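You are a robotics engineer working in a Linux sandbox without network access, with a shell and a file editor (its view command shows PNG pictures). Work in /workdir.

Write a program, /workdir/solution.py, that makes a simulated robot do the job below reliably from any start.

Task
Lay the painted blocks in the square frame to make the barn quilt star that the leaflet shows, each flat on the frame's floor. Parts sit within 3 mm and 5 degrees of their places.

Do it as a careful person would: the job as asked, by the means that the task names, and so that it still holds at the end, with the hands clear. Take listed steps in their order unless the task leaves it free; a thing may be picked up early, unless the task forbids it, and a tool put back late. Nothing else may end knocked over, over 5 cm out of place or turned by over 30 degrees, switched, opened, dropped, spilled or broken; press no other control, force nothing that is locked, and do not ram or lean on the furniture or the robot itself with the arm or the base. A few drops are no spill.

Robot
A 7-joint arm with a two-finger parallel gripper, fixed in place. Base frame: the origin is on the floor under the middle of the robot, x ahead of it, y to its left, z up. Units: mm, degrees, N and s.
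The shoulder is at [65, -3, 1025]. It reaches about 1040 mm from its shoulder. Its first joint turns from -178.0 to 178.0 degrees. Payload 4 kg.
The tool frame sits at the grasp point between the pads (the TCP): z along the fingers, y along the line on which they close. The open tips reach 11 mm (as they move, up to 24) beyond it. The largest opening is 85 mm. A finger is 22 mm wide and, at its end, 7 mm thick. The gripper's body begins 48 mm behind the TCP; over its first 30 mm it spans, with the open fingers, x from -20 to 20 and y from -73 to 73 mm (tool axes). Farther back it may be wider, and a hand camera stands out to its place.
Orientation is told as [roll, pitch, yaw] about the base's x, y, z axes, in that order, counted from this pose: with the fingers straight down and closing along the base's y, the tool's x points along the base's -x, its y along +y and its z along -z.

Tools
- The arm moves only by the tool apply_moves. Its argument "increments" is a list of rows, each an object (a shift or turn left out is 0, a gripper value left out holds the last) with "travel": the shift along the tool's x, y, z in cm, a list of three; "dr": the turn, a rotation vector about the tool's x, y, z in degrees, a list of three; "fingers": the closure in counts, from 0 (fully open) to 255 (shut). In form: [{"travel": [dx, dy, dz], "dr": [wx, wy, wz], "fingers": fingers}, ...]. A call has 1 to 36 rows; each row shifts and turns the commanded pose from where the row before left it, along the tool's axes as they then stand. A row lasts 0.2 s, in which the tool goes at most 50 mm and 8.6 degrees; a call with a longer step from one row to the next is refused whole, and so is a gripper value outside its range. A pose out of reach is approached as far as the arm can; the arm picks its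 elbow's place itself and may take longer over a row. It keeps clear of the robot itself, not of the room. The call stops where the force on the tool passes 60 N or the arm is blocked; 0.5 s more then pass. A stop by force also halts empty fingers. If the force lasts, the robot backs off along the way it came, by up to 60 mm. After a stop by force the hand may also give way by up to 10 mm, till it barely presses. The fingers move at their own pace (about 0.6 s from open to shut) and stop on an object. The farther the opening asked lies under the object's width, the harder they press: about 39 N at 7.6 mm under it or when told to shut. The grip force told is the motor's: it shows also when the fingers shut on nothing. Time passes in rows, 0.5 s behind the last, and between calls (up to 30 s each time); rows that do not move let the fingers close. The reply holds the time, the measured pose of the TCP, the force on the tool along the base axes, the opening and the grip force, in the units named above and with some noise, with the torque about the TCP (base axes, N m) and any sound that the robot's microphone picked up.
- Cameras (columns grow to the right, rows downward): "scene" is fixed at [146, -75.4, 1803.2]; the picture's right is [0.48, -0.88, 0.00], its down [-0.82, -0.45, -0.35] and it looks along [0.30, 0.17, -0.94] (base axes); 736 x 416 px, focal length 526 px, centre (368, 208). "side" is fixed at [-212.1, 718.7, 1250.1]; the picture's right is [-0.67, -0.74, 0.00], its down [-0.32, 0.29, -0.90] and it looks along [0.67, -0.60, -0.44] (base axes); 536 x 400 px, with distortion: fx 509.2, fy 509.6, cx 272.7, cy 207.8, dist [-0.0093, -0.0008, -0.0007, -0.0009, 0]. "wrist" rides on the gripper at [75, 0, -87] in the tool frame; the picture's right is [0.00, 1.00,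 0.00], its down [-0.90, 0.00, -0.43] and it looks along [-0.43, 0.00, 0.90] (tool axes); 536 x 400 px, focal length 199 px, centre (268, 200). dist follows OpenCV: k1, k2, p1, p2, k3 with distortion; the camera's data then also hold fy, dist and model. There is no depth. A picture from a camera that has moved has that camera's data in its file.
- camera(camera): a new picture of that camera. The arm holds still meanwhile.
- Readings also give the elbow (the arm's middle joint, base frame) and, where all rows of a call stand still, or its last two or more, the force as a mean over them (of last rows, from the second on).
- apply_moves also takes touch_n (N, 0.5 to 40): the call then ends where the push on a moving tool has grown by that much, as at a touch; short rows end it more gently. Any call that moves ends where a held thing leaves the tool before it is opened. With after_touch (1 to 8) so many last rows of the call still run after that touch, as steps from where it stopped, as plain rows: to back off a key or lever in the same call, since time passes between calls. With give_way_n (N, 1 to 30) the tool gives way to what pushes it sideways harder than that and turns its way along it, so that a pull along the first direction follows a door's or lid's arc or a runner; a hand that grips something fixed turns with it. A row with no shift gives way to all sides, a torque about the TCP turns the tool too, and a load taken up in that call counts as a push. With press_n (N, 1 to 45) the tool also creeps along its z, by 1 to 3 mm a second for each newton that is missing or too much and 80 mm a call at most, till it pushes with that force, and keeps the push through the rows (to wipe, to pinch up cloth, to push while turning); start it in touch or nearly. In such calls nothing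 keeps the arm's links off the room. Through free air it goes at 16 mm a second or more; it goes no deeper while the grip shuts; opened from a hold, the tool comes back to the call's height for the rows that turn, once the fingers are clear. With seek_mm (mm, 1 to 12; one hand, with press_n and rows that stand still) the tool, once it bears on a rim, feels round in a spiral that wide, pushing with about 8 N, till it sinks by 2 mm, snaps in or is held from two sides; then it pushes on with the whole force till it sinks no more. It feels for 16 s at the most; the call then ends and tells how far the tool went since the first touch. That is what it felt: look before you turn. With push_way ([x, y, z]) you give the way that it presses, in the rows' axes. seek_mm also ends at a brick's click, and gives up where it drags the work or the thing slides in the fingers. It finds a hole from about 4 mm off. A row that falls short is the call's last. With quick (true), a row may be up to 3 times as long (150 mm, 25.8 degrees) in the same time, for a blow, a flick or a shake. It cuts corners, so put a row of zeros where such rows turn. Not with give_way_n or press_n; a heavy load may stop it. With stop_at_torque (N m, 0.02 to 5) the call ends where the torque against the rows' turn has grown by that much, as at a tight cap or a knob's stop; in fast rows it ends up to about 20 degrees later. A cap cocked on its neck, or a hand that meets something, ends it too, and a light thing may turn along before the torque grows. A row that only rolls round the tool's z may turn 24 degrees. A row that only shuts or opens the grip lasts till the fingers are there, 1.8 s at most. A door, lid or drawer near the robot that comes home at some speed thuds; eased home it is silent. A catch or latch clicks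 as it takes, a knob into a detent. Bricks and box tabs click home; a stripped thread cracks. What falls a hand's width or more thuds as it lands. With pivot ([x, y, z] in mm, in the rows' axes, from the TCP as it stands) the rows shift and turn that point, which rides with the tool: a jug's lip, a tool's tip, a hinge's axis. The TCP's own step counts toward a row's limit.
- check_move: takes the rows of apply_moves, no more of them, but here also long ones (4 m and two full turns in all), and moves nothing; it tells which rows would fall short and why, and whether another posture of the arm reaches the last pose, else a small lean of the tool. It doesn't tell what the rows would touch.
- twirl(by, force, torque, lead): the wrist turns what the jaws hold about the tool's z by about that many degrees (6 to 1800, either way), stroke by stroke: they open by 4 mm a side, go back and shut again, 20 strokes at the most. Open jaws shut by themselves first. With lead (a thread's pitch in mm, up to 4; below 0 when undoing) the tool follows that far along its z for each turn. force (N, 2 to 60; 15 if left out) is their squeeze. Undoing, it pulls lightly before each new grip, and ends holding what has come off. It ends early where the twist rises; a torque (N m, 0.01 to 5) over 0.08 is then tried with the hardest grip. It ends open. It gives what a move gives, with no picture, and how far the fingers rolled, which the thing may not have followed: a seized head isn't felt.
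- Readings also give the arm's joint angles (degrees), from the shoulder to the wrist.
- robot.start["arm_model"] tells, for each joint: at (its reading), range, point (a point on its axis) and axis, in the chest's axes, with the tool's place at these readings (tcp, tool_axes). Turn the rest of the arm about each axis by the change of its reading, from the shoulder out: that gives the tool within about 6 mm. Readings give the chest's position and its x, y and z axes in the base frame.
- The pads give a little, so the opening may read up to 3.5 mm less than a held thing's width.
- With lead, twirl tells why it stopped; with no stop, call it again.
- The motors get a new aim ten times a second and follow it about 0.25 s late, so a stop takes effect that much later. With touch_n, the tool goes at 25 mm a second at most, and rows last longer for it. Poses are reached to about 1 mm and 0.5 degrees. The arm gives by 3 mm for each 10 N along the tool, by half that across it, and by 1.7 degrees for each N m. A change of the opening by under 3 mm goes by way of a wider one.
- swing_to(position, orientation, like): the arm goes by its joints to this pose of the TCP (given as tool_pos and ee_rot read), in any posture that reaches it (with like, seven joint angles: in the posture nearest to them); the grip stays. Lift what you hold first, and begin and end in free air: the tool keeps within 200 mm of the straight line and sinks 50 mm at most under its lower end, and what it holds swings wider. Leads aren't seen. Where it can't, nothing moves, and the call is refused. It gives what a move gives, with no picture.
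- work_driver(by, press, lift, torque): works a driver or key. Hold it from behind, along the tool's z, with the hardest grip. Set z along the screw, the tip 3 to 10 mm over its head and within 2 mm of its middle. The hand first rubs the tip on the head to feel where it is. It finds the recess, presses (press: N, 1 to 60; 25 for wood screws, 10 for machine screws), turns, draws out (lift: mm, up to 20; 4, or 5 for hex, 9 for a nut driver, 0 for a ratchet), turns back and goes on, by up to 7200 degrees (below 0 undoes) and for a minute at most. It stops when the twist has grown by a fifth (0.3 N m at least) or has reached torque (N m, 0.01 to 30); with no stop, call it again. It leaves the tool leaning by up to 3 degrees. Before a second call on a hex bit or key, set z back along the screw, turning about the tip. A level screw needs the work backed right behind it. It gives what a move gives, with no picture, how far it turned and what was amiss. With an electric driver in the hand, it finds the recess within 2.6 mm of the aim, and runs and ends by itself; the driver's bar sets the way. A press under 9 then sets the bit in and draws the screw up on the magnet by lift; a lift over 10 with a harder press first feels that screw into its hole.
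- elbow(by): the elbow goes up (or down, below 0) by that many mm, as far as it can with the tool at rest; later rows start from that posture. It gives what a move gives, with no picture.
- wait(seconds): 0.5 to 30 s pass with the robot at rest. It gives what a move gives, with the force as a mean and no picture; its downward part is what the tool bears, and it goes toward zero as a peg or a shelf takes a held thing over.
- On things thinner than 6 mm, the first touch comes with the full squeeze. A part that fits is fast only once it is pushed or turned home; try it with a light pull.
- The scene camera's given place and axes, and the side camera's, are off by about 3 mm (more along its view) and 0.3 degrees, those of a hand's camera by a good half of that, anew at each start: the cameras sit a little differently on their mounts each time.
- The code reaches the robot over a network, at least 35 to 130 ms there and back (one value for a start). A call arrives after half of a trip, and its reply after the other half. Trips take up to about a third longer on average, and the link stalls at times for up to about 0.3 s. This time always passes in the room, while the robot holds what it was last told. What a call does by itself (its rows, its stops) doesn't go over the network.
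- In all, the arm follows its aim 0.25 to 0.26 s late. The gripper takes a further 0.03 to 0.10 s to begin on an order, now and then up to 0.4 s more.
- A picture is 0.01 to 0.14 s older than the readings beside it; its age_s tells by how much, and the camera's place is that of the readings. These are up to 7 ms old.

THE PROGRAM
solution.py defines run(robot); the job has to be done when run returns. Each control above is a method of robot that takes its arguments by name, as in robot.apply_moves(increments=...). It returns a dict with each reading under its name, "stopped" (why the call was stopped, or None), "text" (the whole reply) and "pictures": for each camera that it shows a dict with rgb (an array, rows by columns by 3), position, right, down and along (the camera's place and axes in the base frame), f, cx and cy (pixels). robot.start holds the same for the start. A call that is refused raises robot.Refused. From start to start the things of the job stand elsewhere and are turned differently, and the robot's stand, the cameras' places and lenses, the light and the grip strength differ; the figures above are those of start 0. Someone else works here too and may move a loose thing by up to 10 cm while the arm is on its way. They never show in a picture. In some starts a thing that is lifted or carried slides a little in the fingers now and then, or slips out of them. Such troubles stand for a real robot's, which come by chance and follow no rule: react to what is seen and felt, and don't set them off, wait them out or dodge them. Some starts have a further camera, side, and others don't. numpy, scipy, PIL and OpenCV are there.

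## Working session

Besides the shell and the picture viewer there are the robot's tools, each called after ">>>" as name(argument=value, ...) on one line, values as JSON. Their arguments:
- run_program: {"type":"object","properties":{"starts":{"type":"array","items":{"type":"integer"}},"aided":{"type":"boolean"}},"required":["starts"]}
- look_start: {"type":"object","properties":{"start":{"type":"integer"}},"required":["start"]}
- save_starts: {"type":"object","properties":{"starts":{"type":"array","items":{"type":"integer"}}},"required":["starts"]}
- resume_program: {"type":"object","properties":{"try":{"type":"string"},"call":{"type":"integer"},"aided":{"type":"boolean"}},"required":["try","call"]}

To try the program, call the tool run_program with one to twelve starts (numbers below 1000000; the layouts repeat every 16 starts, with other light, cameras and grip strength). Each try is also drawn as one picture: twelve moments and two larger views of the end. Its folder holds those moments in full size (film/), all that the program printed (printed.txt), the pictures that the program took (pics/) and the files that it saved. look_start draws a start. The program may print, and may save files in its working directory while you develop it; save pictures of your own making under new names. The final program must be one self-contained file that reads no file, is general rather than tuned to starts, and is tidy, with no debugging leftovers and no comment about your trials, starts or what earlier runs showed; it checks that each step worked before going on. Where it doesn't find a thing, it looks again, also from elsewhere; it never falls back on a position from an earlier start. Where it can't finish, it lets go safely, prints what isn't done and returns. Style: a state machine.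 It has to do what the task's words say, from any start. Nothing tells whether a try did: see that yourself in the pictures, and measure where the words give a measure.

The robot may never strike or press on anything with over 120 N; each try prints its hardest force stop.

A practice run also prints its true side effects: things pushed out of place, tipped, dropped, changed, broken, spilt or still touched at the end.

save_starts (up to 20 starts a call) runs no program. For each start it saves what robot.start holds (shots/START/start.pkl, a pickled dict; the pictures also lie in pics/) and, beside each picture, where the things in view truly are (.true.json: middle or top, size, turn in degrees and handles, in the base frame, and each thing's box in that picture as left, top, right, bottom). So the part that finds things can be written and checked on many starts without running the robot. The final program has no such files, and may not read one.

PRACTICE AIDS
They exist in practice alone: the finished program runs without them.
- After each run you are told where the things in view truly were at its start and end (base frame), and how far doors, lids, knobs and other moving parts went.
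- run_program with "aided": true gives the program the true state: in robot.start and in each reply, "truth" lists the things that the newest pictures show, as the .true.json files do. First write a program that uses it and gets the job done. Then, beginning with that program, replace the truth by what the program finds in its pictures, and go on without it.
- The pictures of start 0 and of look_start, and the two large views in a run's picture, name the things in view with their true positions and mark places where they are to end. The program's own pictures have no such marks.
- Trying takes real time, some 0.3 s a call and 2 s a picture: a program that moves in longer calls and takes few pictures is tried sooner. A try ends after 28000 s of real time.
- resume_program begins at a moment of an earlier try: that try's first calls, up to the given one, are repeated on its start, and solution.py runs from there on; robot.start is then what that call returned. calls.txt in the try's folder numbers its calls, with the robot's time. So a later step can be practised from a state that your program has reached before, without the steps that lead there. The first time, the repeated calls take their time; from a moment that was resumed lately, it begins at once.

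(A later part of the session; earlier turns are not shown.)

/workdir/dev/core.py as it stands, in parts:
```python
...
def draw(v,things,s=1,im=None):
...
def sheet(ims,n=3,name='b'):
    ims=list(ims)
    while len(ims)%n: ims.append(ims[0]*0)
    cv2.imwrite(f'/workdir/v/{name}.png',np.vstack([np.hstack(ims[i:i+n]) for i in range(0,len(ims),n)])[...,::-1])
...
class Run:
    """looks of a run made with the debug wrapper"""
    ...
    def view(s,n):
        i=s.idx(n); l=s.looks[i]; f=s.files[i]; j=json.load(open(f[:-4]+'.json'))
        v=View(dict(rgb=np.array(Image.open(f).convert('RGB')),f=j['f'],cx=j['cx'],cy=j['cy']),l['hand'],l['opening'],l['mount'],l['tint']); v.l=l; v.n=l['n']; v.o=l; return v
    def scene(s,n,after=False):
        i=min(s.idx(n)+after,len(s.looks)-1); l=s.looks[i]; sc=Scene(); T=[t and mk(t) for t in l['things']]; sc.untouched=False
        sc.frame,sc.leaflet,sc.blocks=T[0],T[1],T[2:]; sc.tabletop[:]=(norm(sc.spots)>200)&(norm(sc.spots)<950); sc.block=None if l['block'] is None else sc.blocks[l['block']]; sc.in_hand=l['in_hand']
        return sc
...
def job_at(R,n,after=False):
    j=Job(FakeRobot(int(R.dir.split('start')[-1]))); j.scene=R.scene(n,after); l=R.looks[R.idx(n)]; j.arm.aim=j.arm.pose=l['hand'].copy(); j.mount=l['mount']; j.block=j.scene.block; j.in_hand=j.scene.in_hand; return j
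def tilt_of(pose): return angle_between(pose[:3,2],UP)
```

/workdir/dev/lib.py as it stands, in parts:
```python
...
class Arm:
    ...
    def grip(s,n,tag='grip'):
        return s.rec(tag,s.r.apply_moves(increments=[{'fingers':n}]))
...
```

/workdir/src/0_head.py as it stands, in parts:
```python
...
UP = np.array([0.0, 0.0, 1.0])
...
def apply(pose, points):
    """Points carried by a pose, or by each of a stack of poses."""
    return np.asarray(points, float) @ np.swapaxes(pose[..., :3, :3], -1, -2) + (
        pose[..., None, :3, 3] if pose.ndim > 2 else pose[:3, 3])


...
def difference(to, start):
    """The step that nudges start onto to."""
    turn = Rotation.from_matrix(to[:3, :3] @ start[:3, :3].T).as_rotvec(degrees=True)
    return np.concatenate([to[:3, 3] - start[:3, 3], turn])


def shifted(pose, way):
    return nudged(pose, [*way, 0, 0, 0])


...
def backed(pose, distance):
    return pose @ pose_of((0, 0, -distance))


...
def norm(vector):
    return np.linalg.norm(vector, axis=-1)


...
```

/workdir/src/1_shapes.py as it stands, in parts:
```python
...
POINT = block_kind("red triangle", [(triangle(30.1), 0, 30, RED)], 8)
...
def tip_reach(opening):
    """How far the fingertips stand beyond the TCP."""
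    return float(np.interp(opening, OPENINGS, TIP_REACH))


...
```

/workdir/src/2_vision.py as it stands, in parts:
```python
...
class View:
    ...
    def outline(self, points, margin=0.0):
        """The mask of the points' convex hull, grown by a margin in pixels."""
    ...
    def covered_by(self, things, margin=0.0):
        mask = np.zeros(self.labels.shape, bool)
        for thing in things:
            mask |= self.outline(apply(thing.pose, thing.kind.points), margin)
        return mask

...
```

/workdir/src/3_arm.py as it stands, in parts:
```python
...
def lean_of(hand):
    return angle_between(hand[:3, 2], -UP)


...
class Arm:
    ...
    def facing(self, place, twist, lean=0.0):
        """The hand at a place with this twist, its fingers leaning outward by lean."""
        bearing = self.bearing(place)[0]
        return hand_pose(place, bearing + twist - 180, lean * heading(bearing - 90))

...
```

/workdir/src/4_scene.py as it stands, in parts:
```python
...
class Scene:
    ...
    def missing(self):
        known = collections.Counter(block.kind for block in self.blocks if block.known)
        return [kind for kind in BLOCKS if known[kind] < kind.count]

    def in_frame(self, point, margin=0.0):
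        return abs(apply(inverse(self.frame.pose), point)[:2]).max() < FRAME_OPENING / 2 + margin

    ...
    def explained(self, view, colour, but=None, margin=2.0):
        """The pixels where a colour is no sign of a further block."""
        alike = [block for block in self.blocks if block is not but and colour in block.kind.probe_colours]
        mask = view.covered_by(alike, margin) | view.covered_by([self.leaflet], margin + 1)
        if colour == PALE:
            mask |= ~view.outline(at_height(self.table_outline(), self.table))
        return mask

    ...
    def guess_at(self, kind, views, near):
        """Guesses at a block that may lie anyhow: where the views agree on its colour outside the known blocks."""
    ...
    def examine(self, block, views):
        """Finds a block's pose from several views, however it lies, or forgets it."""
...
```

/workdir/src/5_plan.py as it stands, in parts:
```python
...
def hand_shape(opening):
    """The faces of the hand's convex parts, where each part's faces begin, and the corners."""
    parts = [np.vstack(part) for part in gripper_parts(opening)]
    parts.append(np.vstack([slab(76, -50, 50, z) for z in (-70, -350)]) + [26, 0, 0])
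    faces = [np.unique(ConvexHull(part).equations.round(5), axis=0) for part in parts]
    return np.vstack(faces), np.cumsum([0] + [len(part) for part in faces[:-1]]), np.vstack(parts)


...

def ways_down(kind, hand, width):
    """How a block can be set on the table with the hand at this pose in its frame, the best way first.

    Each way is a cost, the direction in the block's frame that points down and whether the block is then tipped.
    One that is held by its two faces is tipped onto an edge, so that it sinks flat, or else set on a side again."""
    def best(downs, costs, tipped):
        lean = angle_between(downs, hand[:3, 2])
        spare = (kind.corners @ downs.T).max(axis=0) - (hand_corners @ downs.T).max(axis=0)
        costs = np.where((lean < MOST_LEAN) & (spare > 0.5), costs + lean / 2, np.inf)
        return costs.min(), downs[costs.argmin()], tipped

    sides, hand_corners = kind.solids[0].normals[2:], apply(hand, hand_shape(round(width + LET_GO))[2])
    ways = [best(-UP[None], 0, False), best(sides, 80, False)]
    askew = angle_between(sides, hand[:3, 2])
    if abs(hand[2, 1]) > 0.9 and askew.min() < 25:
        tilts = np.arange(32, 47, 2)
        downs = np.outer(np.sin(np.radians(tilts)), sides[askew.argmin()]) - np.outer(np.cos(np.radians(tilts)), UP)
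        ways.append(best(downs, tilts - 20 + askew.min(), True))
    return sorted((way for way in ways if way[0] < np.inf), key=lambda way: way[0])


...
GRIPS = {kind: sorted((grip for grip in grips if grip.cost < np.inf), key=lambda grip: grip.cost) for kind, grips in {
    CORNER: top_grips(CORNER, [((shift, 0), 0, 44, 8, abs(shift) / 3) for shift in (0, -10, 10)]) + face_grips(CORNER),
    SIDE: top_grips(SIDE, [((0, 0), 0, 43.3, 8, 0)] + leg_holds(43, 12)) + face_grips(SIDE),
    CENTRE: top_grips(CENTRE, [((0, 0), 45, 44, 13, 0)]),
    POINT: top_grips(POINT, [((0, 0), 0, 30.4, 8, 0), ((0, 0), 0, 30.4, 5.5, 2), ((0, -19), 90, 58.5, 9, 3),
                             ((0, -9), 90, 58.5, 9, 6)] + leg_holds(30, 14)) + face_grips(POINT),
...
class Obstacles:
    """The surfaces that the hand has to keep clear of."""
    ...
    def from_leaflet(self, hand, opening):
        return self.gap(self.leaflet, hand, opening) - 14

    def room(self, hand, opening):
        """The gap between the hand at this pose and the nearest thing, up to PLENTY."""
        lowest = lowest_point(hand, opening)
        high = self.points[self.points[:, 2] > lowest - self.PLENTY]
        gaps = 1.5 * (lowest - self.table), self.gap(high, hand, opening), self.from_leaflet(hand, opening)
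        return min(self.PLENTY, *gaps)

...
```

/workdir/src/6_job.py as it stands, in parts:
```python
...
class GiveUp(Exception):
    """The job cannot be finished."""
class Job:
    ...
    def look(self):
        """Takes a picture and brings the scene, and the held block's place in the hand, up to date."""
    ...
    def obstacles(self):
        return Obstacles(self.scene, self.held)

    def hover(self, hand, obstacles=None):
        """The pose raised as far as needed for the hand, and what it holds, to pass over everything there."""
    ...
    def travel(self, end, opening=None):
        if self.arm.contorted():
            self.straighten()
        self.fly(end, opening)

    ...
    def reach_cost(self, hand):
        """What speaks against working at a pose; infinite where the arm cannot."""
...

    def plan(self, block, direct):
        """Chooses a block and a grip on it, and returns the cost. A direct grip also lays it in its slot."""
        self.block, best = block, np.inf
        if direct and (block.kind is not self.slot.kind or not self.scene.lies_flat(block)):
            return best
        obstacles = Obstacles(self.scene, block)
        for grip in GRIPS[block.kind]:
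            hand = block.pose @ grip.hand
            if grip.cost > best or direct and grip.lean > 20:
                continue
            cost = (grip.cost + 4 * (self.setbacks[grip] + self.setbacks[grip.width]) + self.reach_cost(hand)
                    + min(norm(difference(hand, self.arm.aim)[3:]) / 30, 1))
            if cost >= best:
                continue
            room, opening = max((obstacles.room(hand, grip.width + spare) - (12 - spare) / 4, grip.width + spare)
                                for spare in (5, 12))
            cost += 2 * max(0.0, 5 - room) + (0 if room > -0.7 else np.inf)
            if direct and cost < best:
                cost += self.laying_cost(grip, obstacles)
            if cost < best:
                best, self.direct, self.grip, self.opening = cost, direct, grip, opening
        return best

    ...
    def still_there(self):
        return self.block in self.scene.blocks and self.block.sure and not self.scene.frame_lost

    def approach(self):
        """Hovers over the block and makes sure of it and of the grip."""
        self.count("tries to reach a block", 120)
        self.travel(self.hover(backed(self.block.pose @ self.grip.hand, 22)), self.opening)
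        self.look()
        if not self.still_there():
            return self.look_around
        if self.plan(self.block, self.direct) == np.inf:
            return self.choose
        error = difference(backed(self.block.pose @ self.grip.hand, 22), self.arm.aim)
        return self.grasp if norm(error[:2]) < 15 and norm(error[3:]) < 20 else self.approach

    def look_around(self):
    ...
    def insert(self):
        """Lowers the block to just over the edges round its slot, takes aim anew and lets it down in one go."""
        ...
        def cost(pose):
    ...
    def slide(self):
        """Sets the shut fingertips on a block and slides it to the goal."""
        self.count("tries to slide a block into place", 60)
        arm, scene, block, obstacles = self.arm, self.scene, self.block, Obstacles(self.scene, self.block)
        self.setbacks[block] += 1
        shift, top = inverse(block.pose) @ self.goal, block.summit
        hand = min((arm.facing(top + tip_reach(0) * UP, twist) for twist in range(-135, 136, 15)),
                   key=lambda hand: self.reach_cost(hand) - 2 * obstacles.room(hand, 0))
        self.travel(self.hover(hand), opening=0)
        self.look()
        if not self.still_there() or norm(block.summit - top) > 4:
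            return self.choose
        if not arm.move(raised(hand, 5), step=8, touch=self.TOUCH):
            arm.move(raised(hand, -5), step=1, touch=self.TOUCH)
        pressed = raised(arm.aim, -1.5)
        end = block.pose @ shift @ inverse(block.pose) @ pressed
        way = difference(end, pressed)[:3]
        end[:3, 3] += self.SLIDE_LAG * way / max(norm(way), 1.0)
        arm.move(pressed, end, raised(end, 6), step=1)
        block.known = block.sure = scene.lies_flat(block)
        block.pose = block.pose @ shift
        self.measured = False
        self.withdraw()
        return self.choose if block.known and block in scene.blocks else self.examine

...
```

View /workdir/v/b.png

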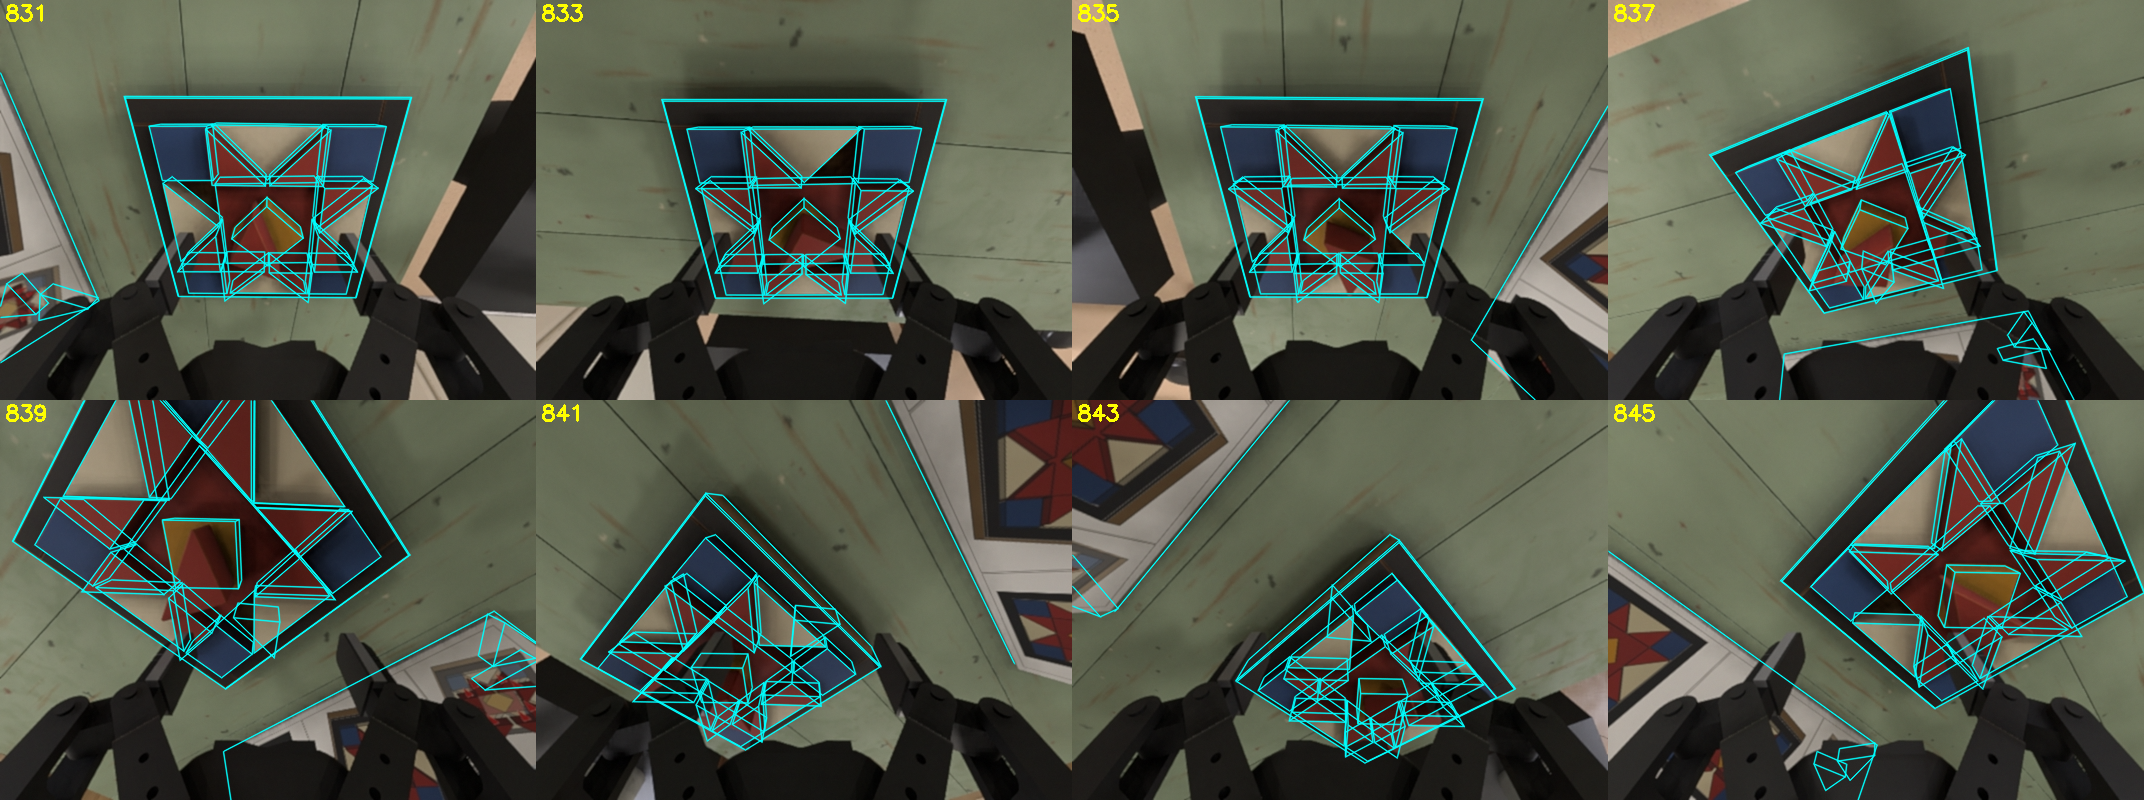

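View /workdir/v/c.png

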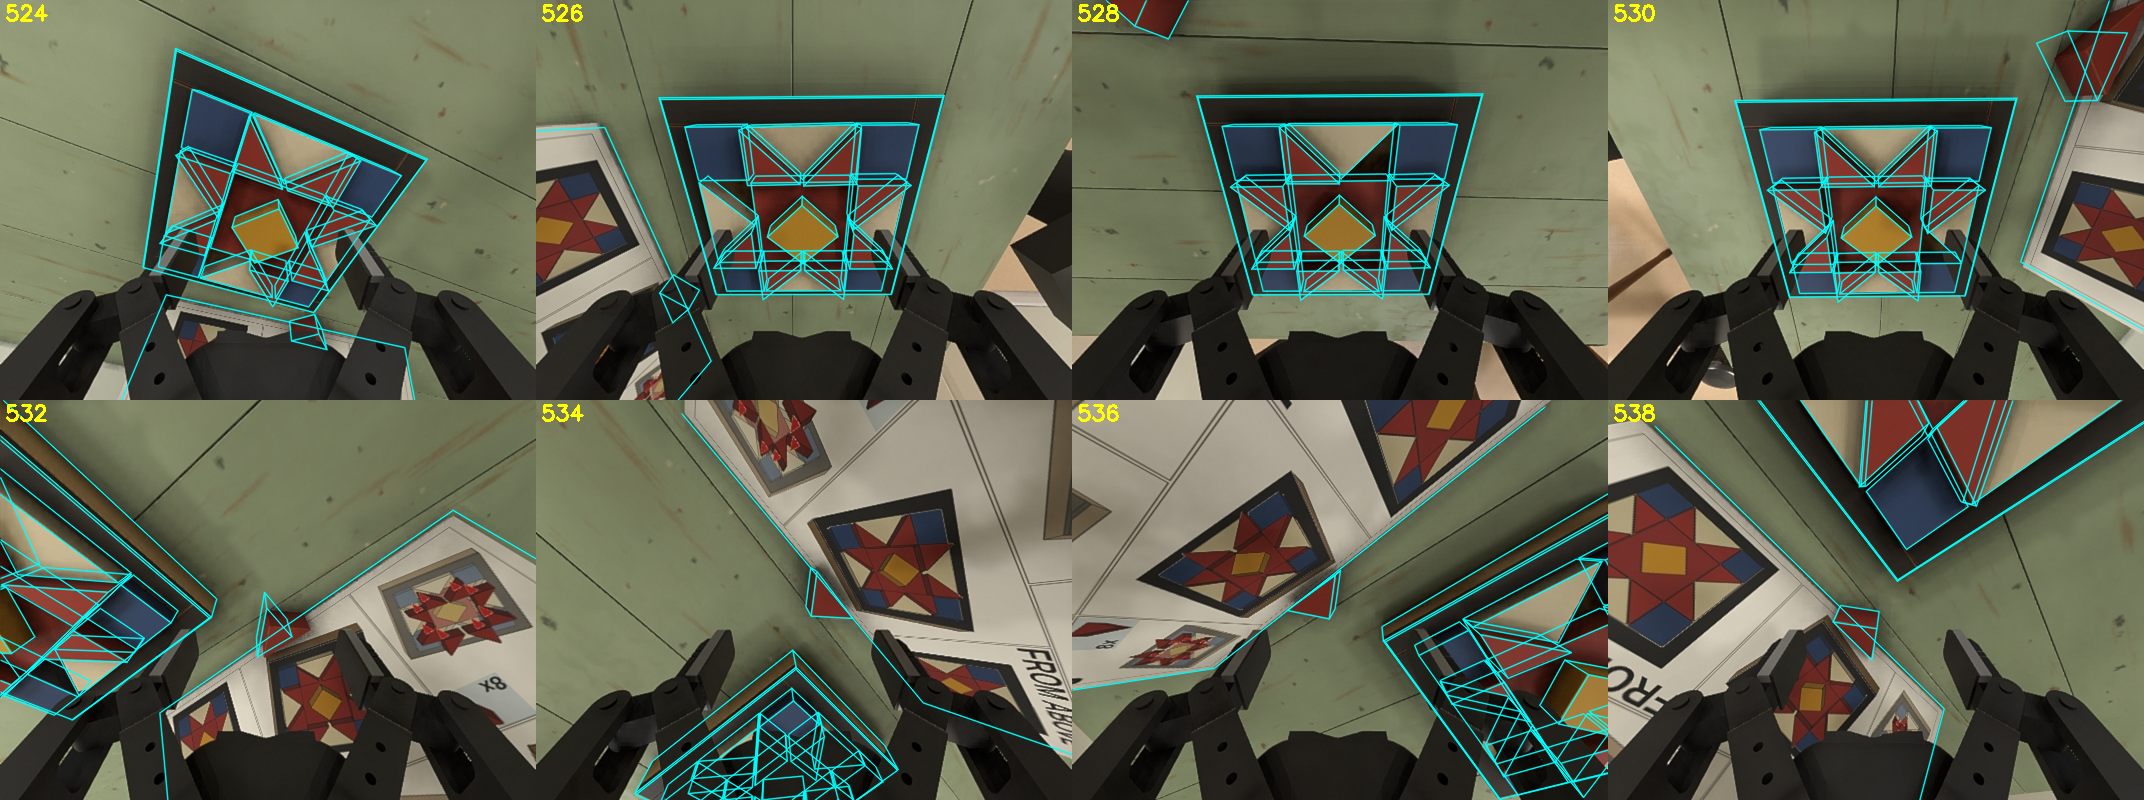

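```bash
cd /workdir && cat src/2_vision.py; sed -n 1,102p src/0_head.py
```

```text
# ---------------------------------------------------------------- pictures

RANDOM = np.random.default_rng(0)
ON_A_LEVEL, ANYHOW = np.array([1.0, 1, 0, 0, 0, 1]), np.array([3.0, 3, 3, 6, 6, 6])  # how a fit may move a thing
GAMMA = 1.8
PALE_GREEN = np.array([-0.05, -0.22])  # the logarithms of red and of blue over green
SWELL = 0.3  # pixels by which blur may make a thing look larger or smaller

# Points on a thing (in its own frame), the edges' normals there, the pixels found, the trust in them,
# and how much each point counts toward the support.
Edges = collections.namedtuple("Edges", "points normals pixels weights dues")


def colour_labels(rgb, table_tint):
    """Sorts the pixels by their colour against that of the table. Also returns the table's tint in this picture.

    Without a table_tint to go by, it is sought among the pale greens."""
    light = np.log(cv2.GaussianBlur(rgb, (0, 0), 0.6) + 4)
    tint = light[..., ::2] - light[..., 1:2]
    sample, brightness = tint[:240:3, ::3].reshape(-1, 2), light[:240:3, ::3, 1].ravel()
    radii = (0.05, 0.05)
    if table_tint is None:
        table_tint, radii = PALE_GREEN, (0.12, 0.09, 0.06, 0.05, 0.05)
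    for radius in radii:
        table = norm(sample - table_tint) < radius
        if table.mean() > 0.03:
            table_tint = sample[table].mean(axis=0)
    tint -= table_tint
    purple, warm = tint[..., 0] + tint[..., 1], tint[..., 0] - tint[..., 1]
    dim = light[..., 1] < np.median(brightness[table] if table.mean() > 0.03 else brightness) - 0.5
    rules = {RED: (purple > 0.55) & (warm > 0.4), BLUE: warm < -0.38, YELLOW: (purple < -0.15) & (warm > 0.7),
             WOOD: warm > 0.3, TABLE: purple + 0.4 * np.maximum(warm, -0.1) < 0.115, DARK: dim}
    return np.select(list(rules.values()), list(rules), PALE).astype(np.uint8), table_tint


class View:
    """A picture of the hand camera, with its pixels sorted by colour and the gripper masked."""

    def __init__(self, picture, hand, opening, mount, table_tint):
        self.rgb = picture["rgb"].astype(np.float32)
        self.focal, self.centre = picture["f"], np.array([picture["cx"], picture["cy"]]) - 0.5
        self.hand = hand
        self.aim(mount)
        self.labels, self.table_tint = colour_labels(self.rgb, table_tint)
        for part in gripper_parts(opening):
            self.labels[self.outline(apply(hand, np.vstack(part)), 2.5)] = HIDDEN

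    def aim(self, mount):
        self.pose = self.hand @ mount
        self.eye = self.pose[:3, 3]

    def project(self, points):
        local = (points - self.eye) @ self.pose[:3, :3]
        return local[..., :2] / np.maximum(local[..., 2:], 1.0) * self.focal + self.centre

    def on_level(self, pixels, z):
        """Where the pixels' rays meet the height z."""
        flat = (np.asarray(pixels, float) - self.centre) / self.focal
        rays = flat @ self.pose[:3, :2].T + self.pose[:3, 2]
        return self.eye + rays * (z - self.eye[2]) / np.minimum(rays[..., 2:], -1e-3)

    def looks_down_on(self, points):
        return norm(points - self.eye) < 2.1 * (self.eye[2] - points[..., 2])

    def label_at(self, pixels, labels=None):
        labels = self.labels if labels is None else labels
        column, row = np.moveaxis(np.rint(np.clip(pixels, -9, 9999)).astype(int), -1, 0)
        rows, columns = labels.shape
        inside = (column >= 0) & (column < columns) & (row >= 0) & (row < rows)
        return np.where(inside, labels[row % rows, column % columns], HIDDEN)

    def outline(self, points, margin=0.0):
        """The mask of the points' convex hull, grown by a margin in pixels."""
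        mask = np.zeros(self.labels.shape, np.uint8)
        points = points[(points - self.eye) @ self.pose[:3, 2] > 8]
        if len(points) > 2:
            hull = cv2.convexHull(np.rint(self.project(points) * 8).astype(np.int32))
            cv2.fillConvexPoly(mask, hull, 1, shift=3)
            if margin:
                cv2.polylines(mask, [hull], True, 1, int(round(2 * margin)), shift=3)
        return mask > 0

    def covered_by(self, things, margin=0.0):
        mask = np.zeros(self.labels.shape, bool)
        for thing in things:
            mask |= self.outline(apply(thing.pose, thing.kind.points), margin)
        return mask

    def sees(self, points, things):
        """Whether each point lies in the picture, clear of the gripper and of the things."""
        seen = self.label_at(self.project(points)) != HIDDEN
        for thing in things:
            back = inverse(thing.pose)
            for solid in thing.kind.solids:
                if seen.any():
                    seen[seen] = ~solid.hides(apply(back, self.eye), apply(back, points[seen]))
        return seen

    def unshaded(self, points, things):
        """Whether the line of sight to each point keeps clear of the dark fringe beside taller blocks."""
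        ahead = points + 11 * (self.eye - points) / norm(self.eye - points)[:, None]
        clear = [thing.distance(ahead) > 3.2 for thing in things if thing.kind is POINT]
        return np.all([np.ones(len(points), bool), *clear], axis=0)

    def enclosed(self, sums, solid, poses):
        """The sum of pixel weights within the solid's outline at each pose; sums are running sums along the rows."""
        pixels = self.project(apply(poses, solid.corners)).astype(np.float32)
        top, bottom = max(0, int(pixels[..., 1].min())), min(len(sums), int(pixels[..., 1].max()) + 2)
        stride = max(1, int(np.ptp(pixels[0, :, 1])) // 24)
        rows = np.arange(top, bottom, stride)
        start, run = pixels[:, solid.edges[:, 0], :, None], np.diff(pixels[:, solid.edges], axis=2)[:, :, 0, :, None]
        share = (rows.astype(np.float32) - start[:, :, 1]) / (run[:, :, 1] + 1e-4)
        column = np.where((share >= 0) & (share <= 1), start[:, :, 0] + share * run[:, :, 0] + 0.5, np.nan)
        total = 0.0
        for sign, end in ((-1, np.fmin.reduce(column, axis=1)), (1, np.fmax.reduce(column, axis=1))):
            end = np.clip(np.nan_to_num(end), 0, sums.shape[1] - 1.01)
            whole = end.astype(int)
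            total = total + sign * (sums[rows, whole] + (end - whole) * (sums[rows, whole + 1] - sums[rows, whole]))
        return total.sum(axis=1) * stride

    def edges(self, thing, others, reach):
        """Looks for the thing's edges up to reach pixels from where they should be.

        The sides of a pale block take on the table's colour, so only its upper faces are used."""
        found = [Edges(np.zeros((0, 3)), *np.zeros((2, 0, 2)), *np.zeros((2, 0)))]
        in_the_way = others + [thing] if len(thing.kind.solids) > 1 else others
        for solid in thing.kind.solids:
            facing = (solid.normals @ apply(inverse(thing.pose), self.eye) > solid.offsets)[solid.mark_faces]
            upward = np.where(facing, (solid.normals @ thing.pose[2, :3])[solid.mark_faces], -2)
            crease, lit = facing.all(axis=1), upward.max(axis=1) > 0.4
            inner = solid.face_middles[np.choose(upward.argmax(axis=1), solid.mark_faces.T)]
            inner[~crease] = solid.middle
            chosen = facing.any(axis=1) & {DARK: ~crease, PALE: lit}.get(solid.colour, True)
            chosen[chosen] = self.sees(apply(thing.pose, solid.marks[chosen]), in_the_way)
            chosen[chosen] = self.unshaded(apply(thing.pose, solid.marks[chosen]), others)
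            if not chosen.any():
                continue
            points = apply(thing.pose, solid.marks[chosen])
            pixels = self.project(points)
            run = self.project(points + 0.1 * solid.mark_runs[chosen] @ thing.pose[:3, :3].T) - pixels
            run /= norm(run)[:, None] + 1e-12
            normal = run[:, ::-1] * [1, -1]
            normal *= np.sign((normal * (pixels - self.project(apply(thing.pose, inner[chosen])))).sum(axis=1))[:, None]
            faint = crease[chosen] & (solid.colour != PALE)
            offset, weight, clear = self.steps(pixels, normal, run, reach, solid.colour, faint)
            due = np.where(faint & (weight == 0), 0.2, 1.0)
            pixels = pixels + offset[:, None] * normal
            found.append([part[clear] for part in (solid.marks[chosen], normal, pixels, weight, due)])
        return Edges(*map(np.concatenate, zip(*found)))

    def steps(self, pixels, normal, run, reach, colour, faint):
        """Along each normal, the step in colour where a body of the given colour most likely ends.

        Returns its offset, the trust in it and whether the line is clear of the gripper."""
        offsets = np.arange(-reach - 2.5, reach + 2.6, 0.5)
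        line = pixels[:, None] + offsets[:, None] * normal[:, None]
        profile = np.mean([cv2.remap(self.rgb, (line + side * run[:, None]).astype(np.float32), None, cv2.INTER_LINEAR)
                           for side in (-1, 0, 1)], axis=0)
        labels = self.label_at(line)
        inside, outside = labels[:, 1:-9], labels[:, 9:-1]
        change = profile[:, 2:] - profile[:, :-2]
        if colour == DARK:
            slope = np.maximum(3 * change @ [-0.5, 1, -0.5], 0)
            trust = (inside >= WOOD) & (outside == TABLE)
        else:
            slope = norm(change)
            own = (inside == colour) | (colour == PALE) & (inside == DARK) & np.isin(outside, (RED, WOOD))
            trust = own * np.where((outside == colour) | faint[:, None], 0.3, 1.0)
        middle = slope[:, 4:-4]
        peak = (middle >= slope[:, 3:-5]) & (middle >= slope[:, 5:-3]) & (middle > 3)
        trust = trust * peak * np.minimum(middle / 12, 1)
        best = np.argmax(trust * np.sqrt(middle) * np.exp(-(offsets[5:-5] / reach) ** 2), axis=1)
        rows, window = np.arange(len(best)), best[:, None] + np.arange(1, 8)
        linear = (slope * (profile[:, 1:-1].mean(axis=2) + 4) ** (GAMMA - 1))[rows[:, None], window]
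        mass = np.maximum(linear - 0.4 * linear[:, 3:4], 0) + 1e-9
        offset = (mass * offsets[1:-1][window]).sum(axis=1) / mass.sum(axis=1)
        return offset, trust[rows, best], (labels[:, 2:-2] != HIDDEN).all(axis=1)


def search(score, pose, spread, first=600, rounds=6):
    """The best pose within a spread of this one: random tries, then ever finer tries around the best of them."""
    spread = np.asarray(spread, float)
    steps = np.vstack([np.zeros(6), RANDOM.uniform(-1, 1, (first, 6)) * spread])
    poses = nudged(pose, steps)
    for size in 0.2 * 0.6 ** np.arange(rounds):
        best = poses[np.argsort(-score(poses))[:12]]
        steps = RANDOM.normal(size=(180, 6)) * spread * size
        poses = np.concatenate([best, nudged(np.repeat(best, 15, axis=0), steps)])
    scores = score(poses)
    return poses[scores.argmax()], scores.max()


def solve(misses, weights, slack):
    """The step that makes the misses (pixels) small, robustly, while it stays within about slack of zero."""
    free = np.flatnonzero(slack)
    scaled = np.zeros(len(free))
    basis = np.diag(np.asarray(slack, float))[free]
    start = misses(scaled @ basis)
    slopes = np.column_stack([(misses(0.01 * row) - start) / 0.01 for row in basis])
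    for width in (2.0, 1.0, 0.7, 0.5, 0.5):
        weighted = slopes.T * 2 * weights / (1 + ((start + slopes @ scaled) / width) ** 2)
        information = weighted @ slopes + np.eye(len(free))
        scaled = -np.linalg.solve(information, weighted @ start)
    return scaled @ basis, np.sqrt(np.diag(np.linalg.inv(information))) @ basis


def edge_misses(views, edges, pose):
    return np.concatenate([((view.project(apply(pose, part.points)) - part.pixels) * part.normals).sum(axis=1)
                           for view, part in zip(views, edges)])


def edge_support(edges, misses):
    """The share of the edges in sight that were found in place."""
    weights, dues = (np.concatenate([getattr(part, name) for part in edges]) for name in ("weights", "dues"))
    return ((abs(misses) < 0.9) & (weights > 0)).sum() / max(dues.sum(), 8)


class Fit:
    """A thing's pose fitted to its edges in some views, with its support and its standard error (doubt)."""

    def __init__(self, thing, views, others, slack, reaches=(3.0, 2.0, 1.5)):
        def misses(step):
            return edge_misses(views, edges, nudged(thing.pose, step[:6])) + step[6]

        self.pose, self.support, self.doubt = thing.pose, 0.0, np.asarray(slack, float)
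        for reach in reaches:
            edges = [view.edges(Thing(thing.kind, self.pose), others, reach) for view in views]
            weights = np.concatenate([part.weights for part in edges])
            if (weights > 0).sum() < 6:
                self.support = 0.0
                return
            step, self.doubt = solve(misses, weights, [*slack, SWELL])
            self.pose, self.support = nudged(thing.pose, step[:6]), edge_support(edges, misses(step))


def best_fit(fits, margin=0.0):
    """The fit with the most support, where each has to beat the one before it by a margin."""
    return max(enumerate(fits), key=lambda item: item[1].support - margin * item[0])[1]


def fit_mount(frame, views, others, mount):
    """The hand camera's mount and the frame's pose that make views from several sides agree, and the least support."""
    def remounted(step):
        for view in views:
            view.aim(nudged(mount, step[6:12]))
        return nudged(frame.pose, step[:6])

    step = np.zeros(13)
    for reach in (5.0, 3.0, 2.0, 1.5):
        edges = [view.edges(Thing(FRAME, remounted(step)), others, reach) for view in views]
        weights = np.concatenate([part.weights for part in edges])
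        step, _ = solve(lambda step: edge_misses(views, edges, remounted(step)) + step[12], weights,
                        [20, 20, 0.2, 0, 0, 5, 2, 2, 3, 0.4, 0.4, 0.4, SWELL])
    pose = remounted(step)
    support = min(edge_support([part], edge_misses([view], [part], pose) + step[12])
                  for view, part in zip(views, edges))
    return nudged(mount, step[6:12]), pose, support
"""Lays the painted blocks in the square frame to make the barn quilt star.

A state machine (class Job) follows the leaflet's order: blue corners, cream sides, centre, red points.
Everything is located with the hand camera by fitting prisms of known size to its pictures.
Units are mm, degrees and N; a pose is a 4 x 4 matrix in the base frame.
"""
import collections
import contextlib
import functools
import itertools

import cv2
import numpy as np
from scipy import ndimage
from scipy.spatial import ConvexHull
from scipy.spatial.transform import Rotation

UP = np.array([0.0, 0.0, 1.0])


# ---------------------------------------------------------------- poses

def wrap(angle, period=360.0):
    return (angle + period / 2) % period - period / 2


def pose_of(place=(0, 0, 0), yaw=0.0, tilt=(0, 0, 0)):
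    """The pose at a place, turned by yaw about z and then by the rotation vector tilt."""
    pose = np.eye(4)
    pose[:3, :3] = (Rotation.from_rotvec(tilt, degrees=True) * Rotation.from_euler("z", yaw, degrees=True)).as_matrix()
    pose[:3, 3] = place
    return pose


def inverse(pose):
    return np.linalg.inv(pose)


def apply(pose, points):
    """Points carried by a pose, or by each of a stack of poses."""
    return np.asarray(points, float) @ np.swapaxes(pose[..., :3, :3], -1, -2) + (
        pose[..., None, :3, 3] if pose.ndim > 2 else pose[:3, 3])


def nudged(pose, step):
    """The pose shifted by step[:3] and turned about its origin by step[3:], in base axes; steps may be stacked."""
    step = np.asarray(step, float)
    out = np.broadcast_to(pose, step.shape[:-1] + (4, 4)).copy()
    out[..., :3, :3] = Rotation.from_rotvec(step[..., 3:], degrees=True).as_matrix() @ pose[..., :3, :3]
    out[..., :3, 3] += step[..., :3]
    return out


def difference(to, start):
    """The step that nudges start onto to."""
    turn = Rotation.from_matrix(to[:3, :3] @ start[:3, :3].T).as_rotvec(degrees=True)
    return np.concatenate([to[:3, 3] - start[:3, 3], turn])


def shifted(pose, way):
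    return nudged(pose, [*way, 0, 0, 0])


def raised(pose, height):
    return shifted(pose, height * UP)


def backed(pose, distance):
    return pose @ pose_of((0, 0, -distance))


def yaw_and_tilt(pose):
    """The yaw and the tilt from which pose_of makes this pose."""
    axis = np.cross(UP, pose[:3, 2])
    sine = np.linalg.norm(axis)
    tilt = axis / max(sine, 1e-9) * np.degrees(np.arctan2(sine, pose[2, 2]))
    level = Rotation.from_rotvec(-tilt, degrees=True).as_matrix() @ pose[:3, :3]
    return np.degrees(np.arctan2(level[1, 0], level[0, 0])), tilt


def yaw_of(pose):
    return yaw_and_tilt(pose)[0]


def angle_between(directions, direction):
    return np.degrees(np.arccos(np.clip(directions @ direction, -1, 1)))


def set_down(direction):
    """The least turn that makes a direction point down."""
    pose = np.eye(4)
    pose[:3, :3] = Rotation.align_vectors([-UP], [direction])[0].as_matrix()
    return pose


def norm(vector):
    return np.linalg.norm(vector, axis=-1)


def heading(angle):
    return np.array([np.cos(np.radians(angle)), np.sin(np.radians(angle)), 0.0])
```

```bash
cd /workdir && cat src/1_shapes.py; cat build.sh; cat dev/y1.py
```

```text
# ---------------------------------------------------------------- shapes

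HIDDEN, TABLE, RED, BLUE, YELLOW, WOOD, DARK, PALE = range(8)


def square(side, yaw=0.0):
    return np.array([heading(yaw + 45 + 90 * k)[:2] for k in range(4)]) * side / np.sqrt(2)


def triangle(height):
    """A right-angled triangle: its long side runs along x, its apex points to +y."""
    return np.array([[height, -height / 2], [0, height / 2], [-height, -height / 2]])


def along_outline(outline, spacing):
    """Points spread along a closed polygon."""
    return np.vstack([np.linspace(a, b, int(np.ceil(norm(b - a) / spacing)), endpoint=False)
                      for a, b in zip(outline, np.roll(outline, -1, axis=0))])


def over_outline(outline, spacing, inset=0.0):
    """Points on a grid within a convex polygon, at least inset from its border."""
    low, high = outline.min(axis=0), outline.max(axis=0)
    axes = [np.linspace(a, b, int((b - a) / spacing) + 2) for a, b in zip(low + inset, high - inset)]
    grid = np.stack(np.meshgrid(*axes), axis=-1).reshape(-1, 2)
    contour = outline.astype(np.float32)
    return grid[[cv2.pointPolygonTest(contour, tuple(point), True) > inset - 0.01 for point in grid]]


def at_height(points, z):
    return np.column_stack([points, np.full(len(points), float(z))])


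class Solid:
    """A convex body made of rings of corners, listed counterclockwise and from the bottom up."""

    def __init__(self, rings, colour=DARK, spacing=2.5):
        self.colour = colour
        self.corners = np.vstack(rings)
        self.middle = self.corners.mean(axis=0)
        size, last = len(rings[0]), len(self.corners) - len(rings[0])
        faces = [list(range(size))[::-1], list(range(last, last + size))]
        faces += [[r + k, r + (k + 1) % size, r + size + (k + 1) % size, r + size + k]
                  for r in range(0, last, size) for k in range(size)]
        a, b, c = (self.corners[[face[k] for face in faces]] for k in range(3))
        self.normals = np.cross(b - a, c - b)
        self.normals /= norm(self.normals)[:, None]
        self.offsets = (self.normals * a).sum(axis=1)
        self.face_middles = np.array([self.corners[face].mean(axis=0) for face in faces])
        meeting = {}
        for number, face in enumerate(faces):
            for ends in zip(face, face[1:] + face[:1]):
                meeting.setdefault(tuple(sorted(ends)), []).append(number)
        self.edges = np.array(list(meeting))
        marks = []
        for (i, j), sides in meeting.items():
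            run = self.corners[j] - self.corners[i]
            count = max(1, int(norm(run) / spacing))
            marks += [(self.corners[i] + run * (k + 0.5) / count, run / norm(run), sides) for k in range(count)]
        self.marks, self.mark_runs, self.mark_faces = map(np.array, zip(*marks))

    def distance(self, points):
        """How far points lie outside the farthest face; below 0 is inside."""
        return (points @ self.normals.T - self.offsets).max(axis=-1)

    def hides(self, eye, points):
        """Whether the body stands between the eye and each point."""
        room = self.offsets + 0.3 - self.normals @ eye
        rate = (points - eye) @ self.normals.T
        crossing = room / np.where(abs(rate) < 1e-9, 1e-9, rate)
        enters = np.where(rate < -1e-9, crossing, 0).max(axis=1)
        leaves = np.where(rate < -1e-9, 1, crossing).min(axis=1)
        return enters < np.minimum(leaves, 1 - 1.5 / norm(points - eye))


def prism(outline, bottom, top, colour=DARK, spacing=2.5):
    return Solid([at_height(outline, bottom), at_height(outline, top)], colour, spacing)


class Kind:
    """A sort of thing, with its origin in its underside.

    tops are points on its upper faces; turns and flips are the rotations that leave it as it was."""

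    def __init__(self, name, solids, tops, count=1, yaws=(0,), two_sided=False):
        self.name, self.solids, self.count = name, solids, count
        self.corners = np.vstack([solid.corners for solid in solids])
        self.points = np.vstack([solid.marks for solid in solids] + [self.corners])
        self.height = self.corners[:, 2].max()
        self.radius = norm(self.corners[:, :2]).max()
        self.turns = [pose_of(yaw=yaw) for yaw in yaws]
        self.flips = [np.eye(4)] + [pose_of((0, 0, self.height), tilt=(0, 180, 0))] * two_sided
        self.surface = np.vstack([self.points, tops])


def block_kind(name, layers, count, yaws=(0,)):
    """A block made of layers (outline, bottom, top, colour); its probes are points that show those colours."""
    solids = [prism(*layer) for layer in layers]
    tops = [at_height(over_outline(outline, 4, 2.5), top) for outline, _, top, _ in layers]
    tops = [top[[all(other.distance(point + UP) > 1.5 for other in solids if other is not solid) for point in top]]
            for top, solid in zip(tops, solids)]
    kind = Kind(name, solids, np.vstack(tops), count, yaws, two_sided=len(layers) == 1)
    probes = [(point, UP, solid.colour) for top, solid in zip(tops, solids) for point in top]
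    probes += [(0.65 * mark + 0.35 * solid.face_middles[face], solid.normals[face], solid.colour) for solid in solids
               for mark, faces in zip(solid.marks, solid.mark_faces) for face in faces if face > 1]
    kind.probes, kind.probe_normals, kind.probe_colours = map(np.array, zip(*probes))
    kind.outline, kind.colour = layers[0][0], solids[-1].colour
    return kind


def on_sheet(points):
    """Points (across, up) of the leaflet's sheet, whose foot runs along y and which leans back toward +x."""
    across, up = np.asarray(points, float).T
    return np.column_stack([up * np.sin(np.radians(SHEET_LEAN)), across, up * np.cos(np.radians(SHEET_LEAN))])


def leaflet_ring(up, depth):
    left, right = on_sheet([(-SHEET_WIDTH / 2, up), (SHEET_WIDTH / 2, up)])
    return np.array([left, left + [depth, 0, 0], right + [depth, 0, 0], right])


UNIT, GAP = 45.0, 1.2
FRAME_OPENING = 4 * UNIT + GAP
FRAME_SIDE, FLOOR_HEIGHT, RIM_HEIGHT, RIM_BEVEL = FRAME_OPENING + 40, 27.0, 34.0, 1.2
SHEET_WIDTH, SHEET_LENGTH, SHEET_LEAN = 420.0, 297.0, 30.0
SHEET = np.array([[-1, 0], [1, 0], [1, 1], [-1, 1]]) * [SHEET_WIDTH / 2, SHEET_LENGTH]
QUARTERS = (0, 90, 180, 270)

FRAME = Kind("frame", [Solid([at_height(square(FRAME_SIDE), 0), at_height(square(FRAME_SIDE), RIM_HEIGHT - RIM_BEVEL),
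                              at_height(square(FRAME_SIDE - 2 * RIM_BEVEL), RIM_HEIGHT)], DARK, 5)],
             np.vstack([at_height(over_outline(square(FRAME_OPENING), 6), FLOOR_HEIGHT)]
                       + [at_height(along_outline(square(FRAME_OPENING + 10 * k), 5), RIM_HEIGHT) for k in range(5)]),
             yaws=QUARTERS)
LEAFLET = Kind("leaflet", [Solid([leaflet_ring(0, 205), leaflet_ring(SHEET_LENGTH, 5)], PALE, 15)],
               on_sheet(over_outline(SHEET, 18)))
CORNER = block_kind("blue square", [(square(43.7), 0, 18, BLUE)], 4, QUARTERS)
SIDE = block_kind("cream triangle", [(triangle(43.3), 0, 18, PALE)], 4)
CENTRE = block_kind("centre block", [(square(88.6), 0, 18, RED), (square(44, 45), 18, 36, YELLOW)], 1, QUARTERS)
POINT = block_kind("red triangle", [(triangle(30.1), 0, 30, RED)], 8)
BLOCKS = (CORNER, SIDE, CENTRE, POINT)


class Thing:
    """Something on the table.

    known says that it is more than a guess; sure that its edges were last found in place, from seen_from mm away."""

    def __init__(self, kind, pose, seen_from=np.inf):
        self.kind, self.pose, self.seen_from = kind, pose, seen_from
        self.known = self.sure = False

    @property
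    def place(self):
        return self.pose[:3, 3]

    @property
    def middle(self):
        return apply(self.pose, [0, 0, self.kind.height / 2])

    @property
    def summit(self):
        """The middle of its highest part."""
        corners = apply(self.pose, self.kind.corners)
        return corners[corners[:, 2] > corners[:, 2].max() - 3].mean(axis=0)

    def distance(self, points):
        local = apply(inverse(self.pose), points)
        return np.min([solid.distance(local) for solid in self.kind.solids], axis=0)


FINGERS_DOWN = np.diag([-1.0, 1.0, -1.0, 1.0])
OPENINGS = [0, 18.4, 25.2, 32.1, 38, 45.4, 52, 65.5, 85]
COUNTS = [255, 200, 180, 160, 140, 120, 100, 60, 0]
TIP_REACH = [23.8, 24.4, 23.9, 23.3, 22.7, 21.7, 20.7, 17.2, 10.7]


def tip_reach(opening):
    """How far the fingertips stand beyond the TCP."""
    return float(np.interp(opening, OPENINGS, TIP_REACH))


def slab(half_width, near, far, z):
    """A rectangle across the tool's z."""
    return at_height([(-half_width, near), (half_width, near), (half_width, far), (-half_width, far)], z)


def gripper_parts(opening):
    """The gripper in the tool frame, as pairs of rectangles that span convex parts."""
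    pad, tip = opening / 2, tip_reach(opening)
    finger = [(slab(11, pad, pad + 7, tip), slab(11, pad, pad + 7, tip - 38)),
              (slab(7.5, pad + 5, pad + 14, tip - 6), slab(7.5, pad + 5, pad + 14, tip - 42)),
              (slab(19, pad, pad + 20, tip - 42), slab(20, 8, 30, -70)),
              (slab(14, pad + 10, pad + 20, tip - 44), slab(16, 45, 55 + pad / 2.2, -62))]
    return finger + [tuple(ring * [1, -1, 1] for ring in part) for part in finger] + [
        (slab(20, -40, 40, -54), slab(38, -45, 45, -80))]

#!/bin/bash
# build.sh final | build.sh [seed [blue cream centre red in-frame]]
cd /workdir; cat src/[0-9]*.py > solution.py
if [ "$1" != final ]; then cat dev/debug.py >> solution.py
echo "DRILL=${DRILL:-0}; INJECT=${1:-0}; INJECT_P={'blu':${2:-0.4},'cre':${3:-0.5},'cen':${4:-0.6},'red':${5:-0.8},'in':${6:-0.5}}" >> solution.py; fi
python -c "import ast;ast.parse(open('solution.py').read())"; wc -l solution.py
from core import *
def near_truth(R,n,p):
    T=R.looks[R.idx(n)]['truth']; return [(t['name'][:9],t['centre'],t['tilt']) for t in T if norm(np.array(t['centre'])-p)<32 and 'frame' not in t['name']]
import re
for run in sys.argv[1:]:
  R=Run(run); tr=open(R.dir+'/trace.txt').read().split('\n')
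  for l in tr:
    m=re.match(r'(\d+) examine',l)
    if not m: continue
    n=int(m.group(1)); i=[k for k,x in enumerate(R.ns) if x>n][0]
    f=[x for x in tr if 'found' in x and n<int(x.split()[0])<n+12]
    if not f: continue
    e=int(f[0].split()[0]); ns=[x for x in R.ns if n<x<=e]
    sc=R.scene(ns[0]); b=sc.block
    if b is None or b.kind is not POINT: continue
    t=time.time(); V=[R.view(k) for k in ns]; sc.examine(b,V)
    print(run,n,len(V),b.middle.round(0),'tilt %.0f'%tilt_of(b.pose),b.sure,b in sc.blocks,near_truth(R,e,b.middle),'%.1fs'%(time.time()-t))
```

```bash
cd /workdir && cp -r src dev/src_v4 && cat > /tmp/e1.py <<'E'
import sys; sys.path.insert(0,'dev'); from ed import sub
sub('src/4_scene.py','''        alike = [block for block in self.blocks if block is not but and colour in block.kind.probe_colours]
        mask = view.covered_by(alike, margin) | view.covered_by([self.leaflet], margin + 1)
''','''        mask = view.covered_by([self.leaflet], margin + 1)
        for block in self.blocks:
            kind = block.kind
            if block is not but and colour in kind.probe_colours:
                unlike_top = kind.probes[(kind.probe_colours != colour) & (kind.probes[:, 2] == kind.height)]
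                mask |= view.covered_by([block], margin) & ~view.outline(apply(block.pose, unlike_top))
''')
E
python /tmp/e1.py; cd dev; cat > a3.py <<'E'
from core import *
R=Run('023_start100')
for ns,ms in (((831,833,835,837),(839,841,843,845)),((961,963,965,967),(969,971,973,975))):
    sc=R.scene(ns[-1]); sc.blocks=[b for b in sc.blocks if b.known]
    print(len(sc.blocks),sc.missing()[0].name)
    b=sc.guess_at(POINT,[R.view(n) for n in ns],sc.frame.place); print('guess',b and b.middle)
    V=[R.view(n) for n in ms]; sc.examine(b,V); print(b.middle,tilt_of(b.pose),b.sure,b in sc.blocks)
    sheet([draw(v,[b],2)[100:700,200:900] for v in V],4)
E
python a3.py
```

```text
16 red triangle
guess [451.1   64.09 811.31]
[459.61  60.28 817.86] 0.8164094193003264 True True
16 red triangle
guess [455.45  62.05 811.31]
[459.53  60.68 817.33] 0.9391038679003273 True True
```

```bash
cd /workdir && cat > /tmp/e2.py <<'E'
import sys; sys.path.insert(0,'dev'); from ed import sub
f='src/6_job.py'
sub(f,'''    def plan(self, block, direct):
        """Chooses a block and a grip on it, and returns the cost. A direct grip also lays it in its slot."""
''','''    def plan(self, block, direct, turn_cost=1):
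        """Chooses a block and a grip on it, and returns the cost. A direct grip also lays it in its slot."""
''')
sub(f,'''                    + min(norm(difference(hand, self.arm.aim)[3:]) / 30, 1))''','''                    + turn_cost * min(norm(difference(hand, self.arm.aim)[3:]) / 30, 1))''')
sub(f,'''        self.travel(self.hover(backed(self.block.pose @ self.grip.hand, 22)), self.opening)
        self.look()
        if not self.still_there():
            return self.look_around
        if self.plan(self.block, self.direct) == np.inf:
            return self.choose
        error = difference(backed(self.block.pose @ self.grip.hand, 22), self.arm.aim)
        return self.grasp if norm(error[:2]) < 15 and norm(error[3:]) < 20 else self.approach
''','''        block, grip = self.block, self.grip
        self.travel(self.hover(backed(block.pose @ grip.hand, 22)), self.opening)
        self.look()
        if not self.still_there():
            return self.look_around
        possible = self.plan(block, self.direct, turn_cost=8) < np.inf
        error = difference(backed(block.pose @ self.grip.hand, 22), self.arm.aim)
        if possible and norm(error[:2]) < 15 and norm(error[3:]) < 20:
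            return self.grasp
        self.setbacks[grip] += 1
        return self.approach if possible else self.choose
''')
sub(f,'''        hand = min((arm.facing(top + tip_reach(0) * UP, twist) for twist in range(-135, 136, 15)),
                   key=lambda hand: self.reach_cost(hand) - 2 * obstacles.room(hand, 0))
''','''        hands = [tips_on(top, arm.facing(top, twist, lean)) for lean in (0, 15, 30) for twist in range(-135, 136, 15)]
        hand = min(hands, key=lambda hand: self.reach_cost(hand) + lean_of(hand) - 2 * obstacles.room(hand, 0))
        if self.reach_cost(hand) == np.inf:
            raise GiveUp(f"a {block.kind.name} lies out of reach")
''')
sub('src/5_plan.py','''def ways_down(''','''def tips_on(point, hand):
    """The shut hand shifted so that its lowest part is at a point."""
    corners = apply(hand, hand_shape(0)[2])
    return shifted(hand, point - corners[corners[:, 2] < corners[:, 2].min() + 1].mean(axis=0))


def ways_down(''')
E
python /tmp/e2.py; cd dev; cat > a4.py <<'E'
from core import *
R=Run('023_start136'); j=job_at(R,541); b=[x for x in j.scene.blocks if not j.scene.in_frame(x.place)][0]; print(b.place,b.sure,j.scene.leaflet.pose)
ob=Obstacles(j.scene,b); top=b.summit; arm=j.arm
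for lean in (0,15,30,45):
  for tw in range(-135,136,45):
    h=tips_on(top,arm.facing(top,tw,lean)); print(lean,tw,round(j.reach_cost(h),1),round(ob.room(h,0),1),end=' | ')
  print()
print(tips_on(top,arm.facing(top,30,0))[:3,3]-top)
r=[]
for g in GRIPS[POINT]:
    h=b.pose@g.hand; c=j.reach_cost(h)
    if c<np.inf: r.append((round(ob.room(h,g.width+5),1),round(ob.from_leaflet(h,g.width+5),1),g.width,round(g.lean),round(g.cost),round(c,1)))
print(sorted(r)[::-1][:8])
E
python a4.py
```

```text
[491.35 612.92 740.1 ] False [[  0.65  -0.76   0.   516.1 ]
 [  0.76   0.65   0.   612.3 ]
 [  0.     0.     1.   740.1 ]
 [  0.     0.     0.     1.  ]]
0 -135 inf -4.8 | 0 -90 inf -0.1 | 0 -45 inf -23.8 | 0 0 inf -26.4 | 0 45 inf -19.9 | 0 90 inf -0.1 | 0 135 inf -2.3 | 
15 -135 3.9 -6.4 | 15 -90 2.8 -2.7 | 15 -45 2.3 -8.1 | 15 0 1.9 -7.0 | 15 45 2.3 -6.4 | 15 90 2.8 -2.7 | 15 135 3.9 -7.0 | 
30 -135 inf -3.0 | 30 -90 4.6 -1.1 | 30 -45 4.2 -3.8 | 30 0 3.8 -0.3 | 30 45 4.2 -3.0 | 30 90 4.6 -1.1 | 30 135 inf -3.8 | 
45 -135 inf -18.0 | 45 -90 6.5 1.3 | 45 -45 6.1 1.0 | 45 0 5.6 1.0 | 45 45 6.1 1.6 | 45 90 6.5 1.3 | 45 135 inf -17.0 | 
[ 0.   0.  23.8]
[(np.float64(-1.0), np.float64(-1.0), 58.5, 24, 18, np.float64(3.1)), (np.float64(-1.4), np.float64(-1.4), 58.5, 32, 22, np.float64(4.1)), (np.float64(-2.6), np.float64(-2.6), 58.5, 40, 26, np.float64(5.1)), (np.float64(-2.7), np.float64(-1.2), 58.5, 56, 34, np.float64(7.1)), (np.float64(-3.0), np.float64(-3.0), 58.5, 48, 30, np.float64(6.1)), (np.float64(-4.2), np.float64(-4.2), 58.5, 16, 14, np.float64(2.1)), (np.float64(-9.5), np.float64(-9.5), 58.5, 56, 31, np.float64(7.1)), (np.float64(-9.8), np.float64(-9.8), 58.5, 24, 15, np.float64(3.1))]
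```

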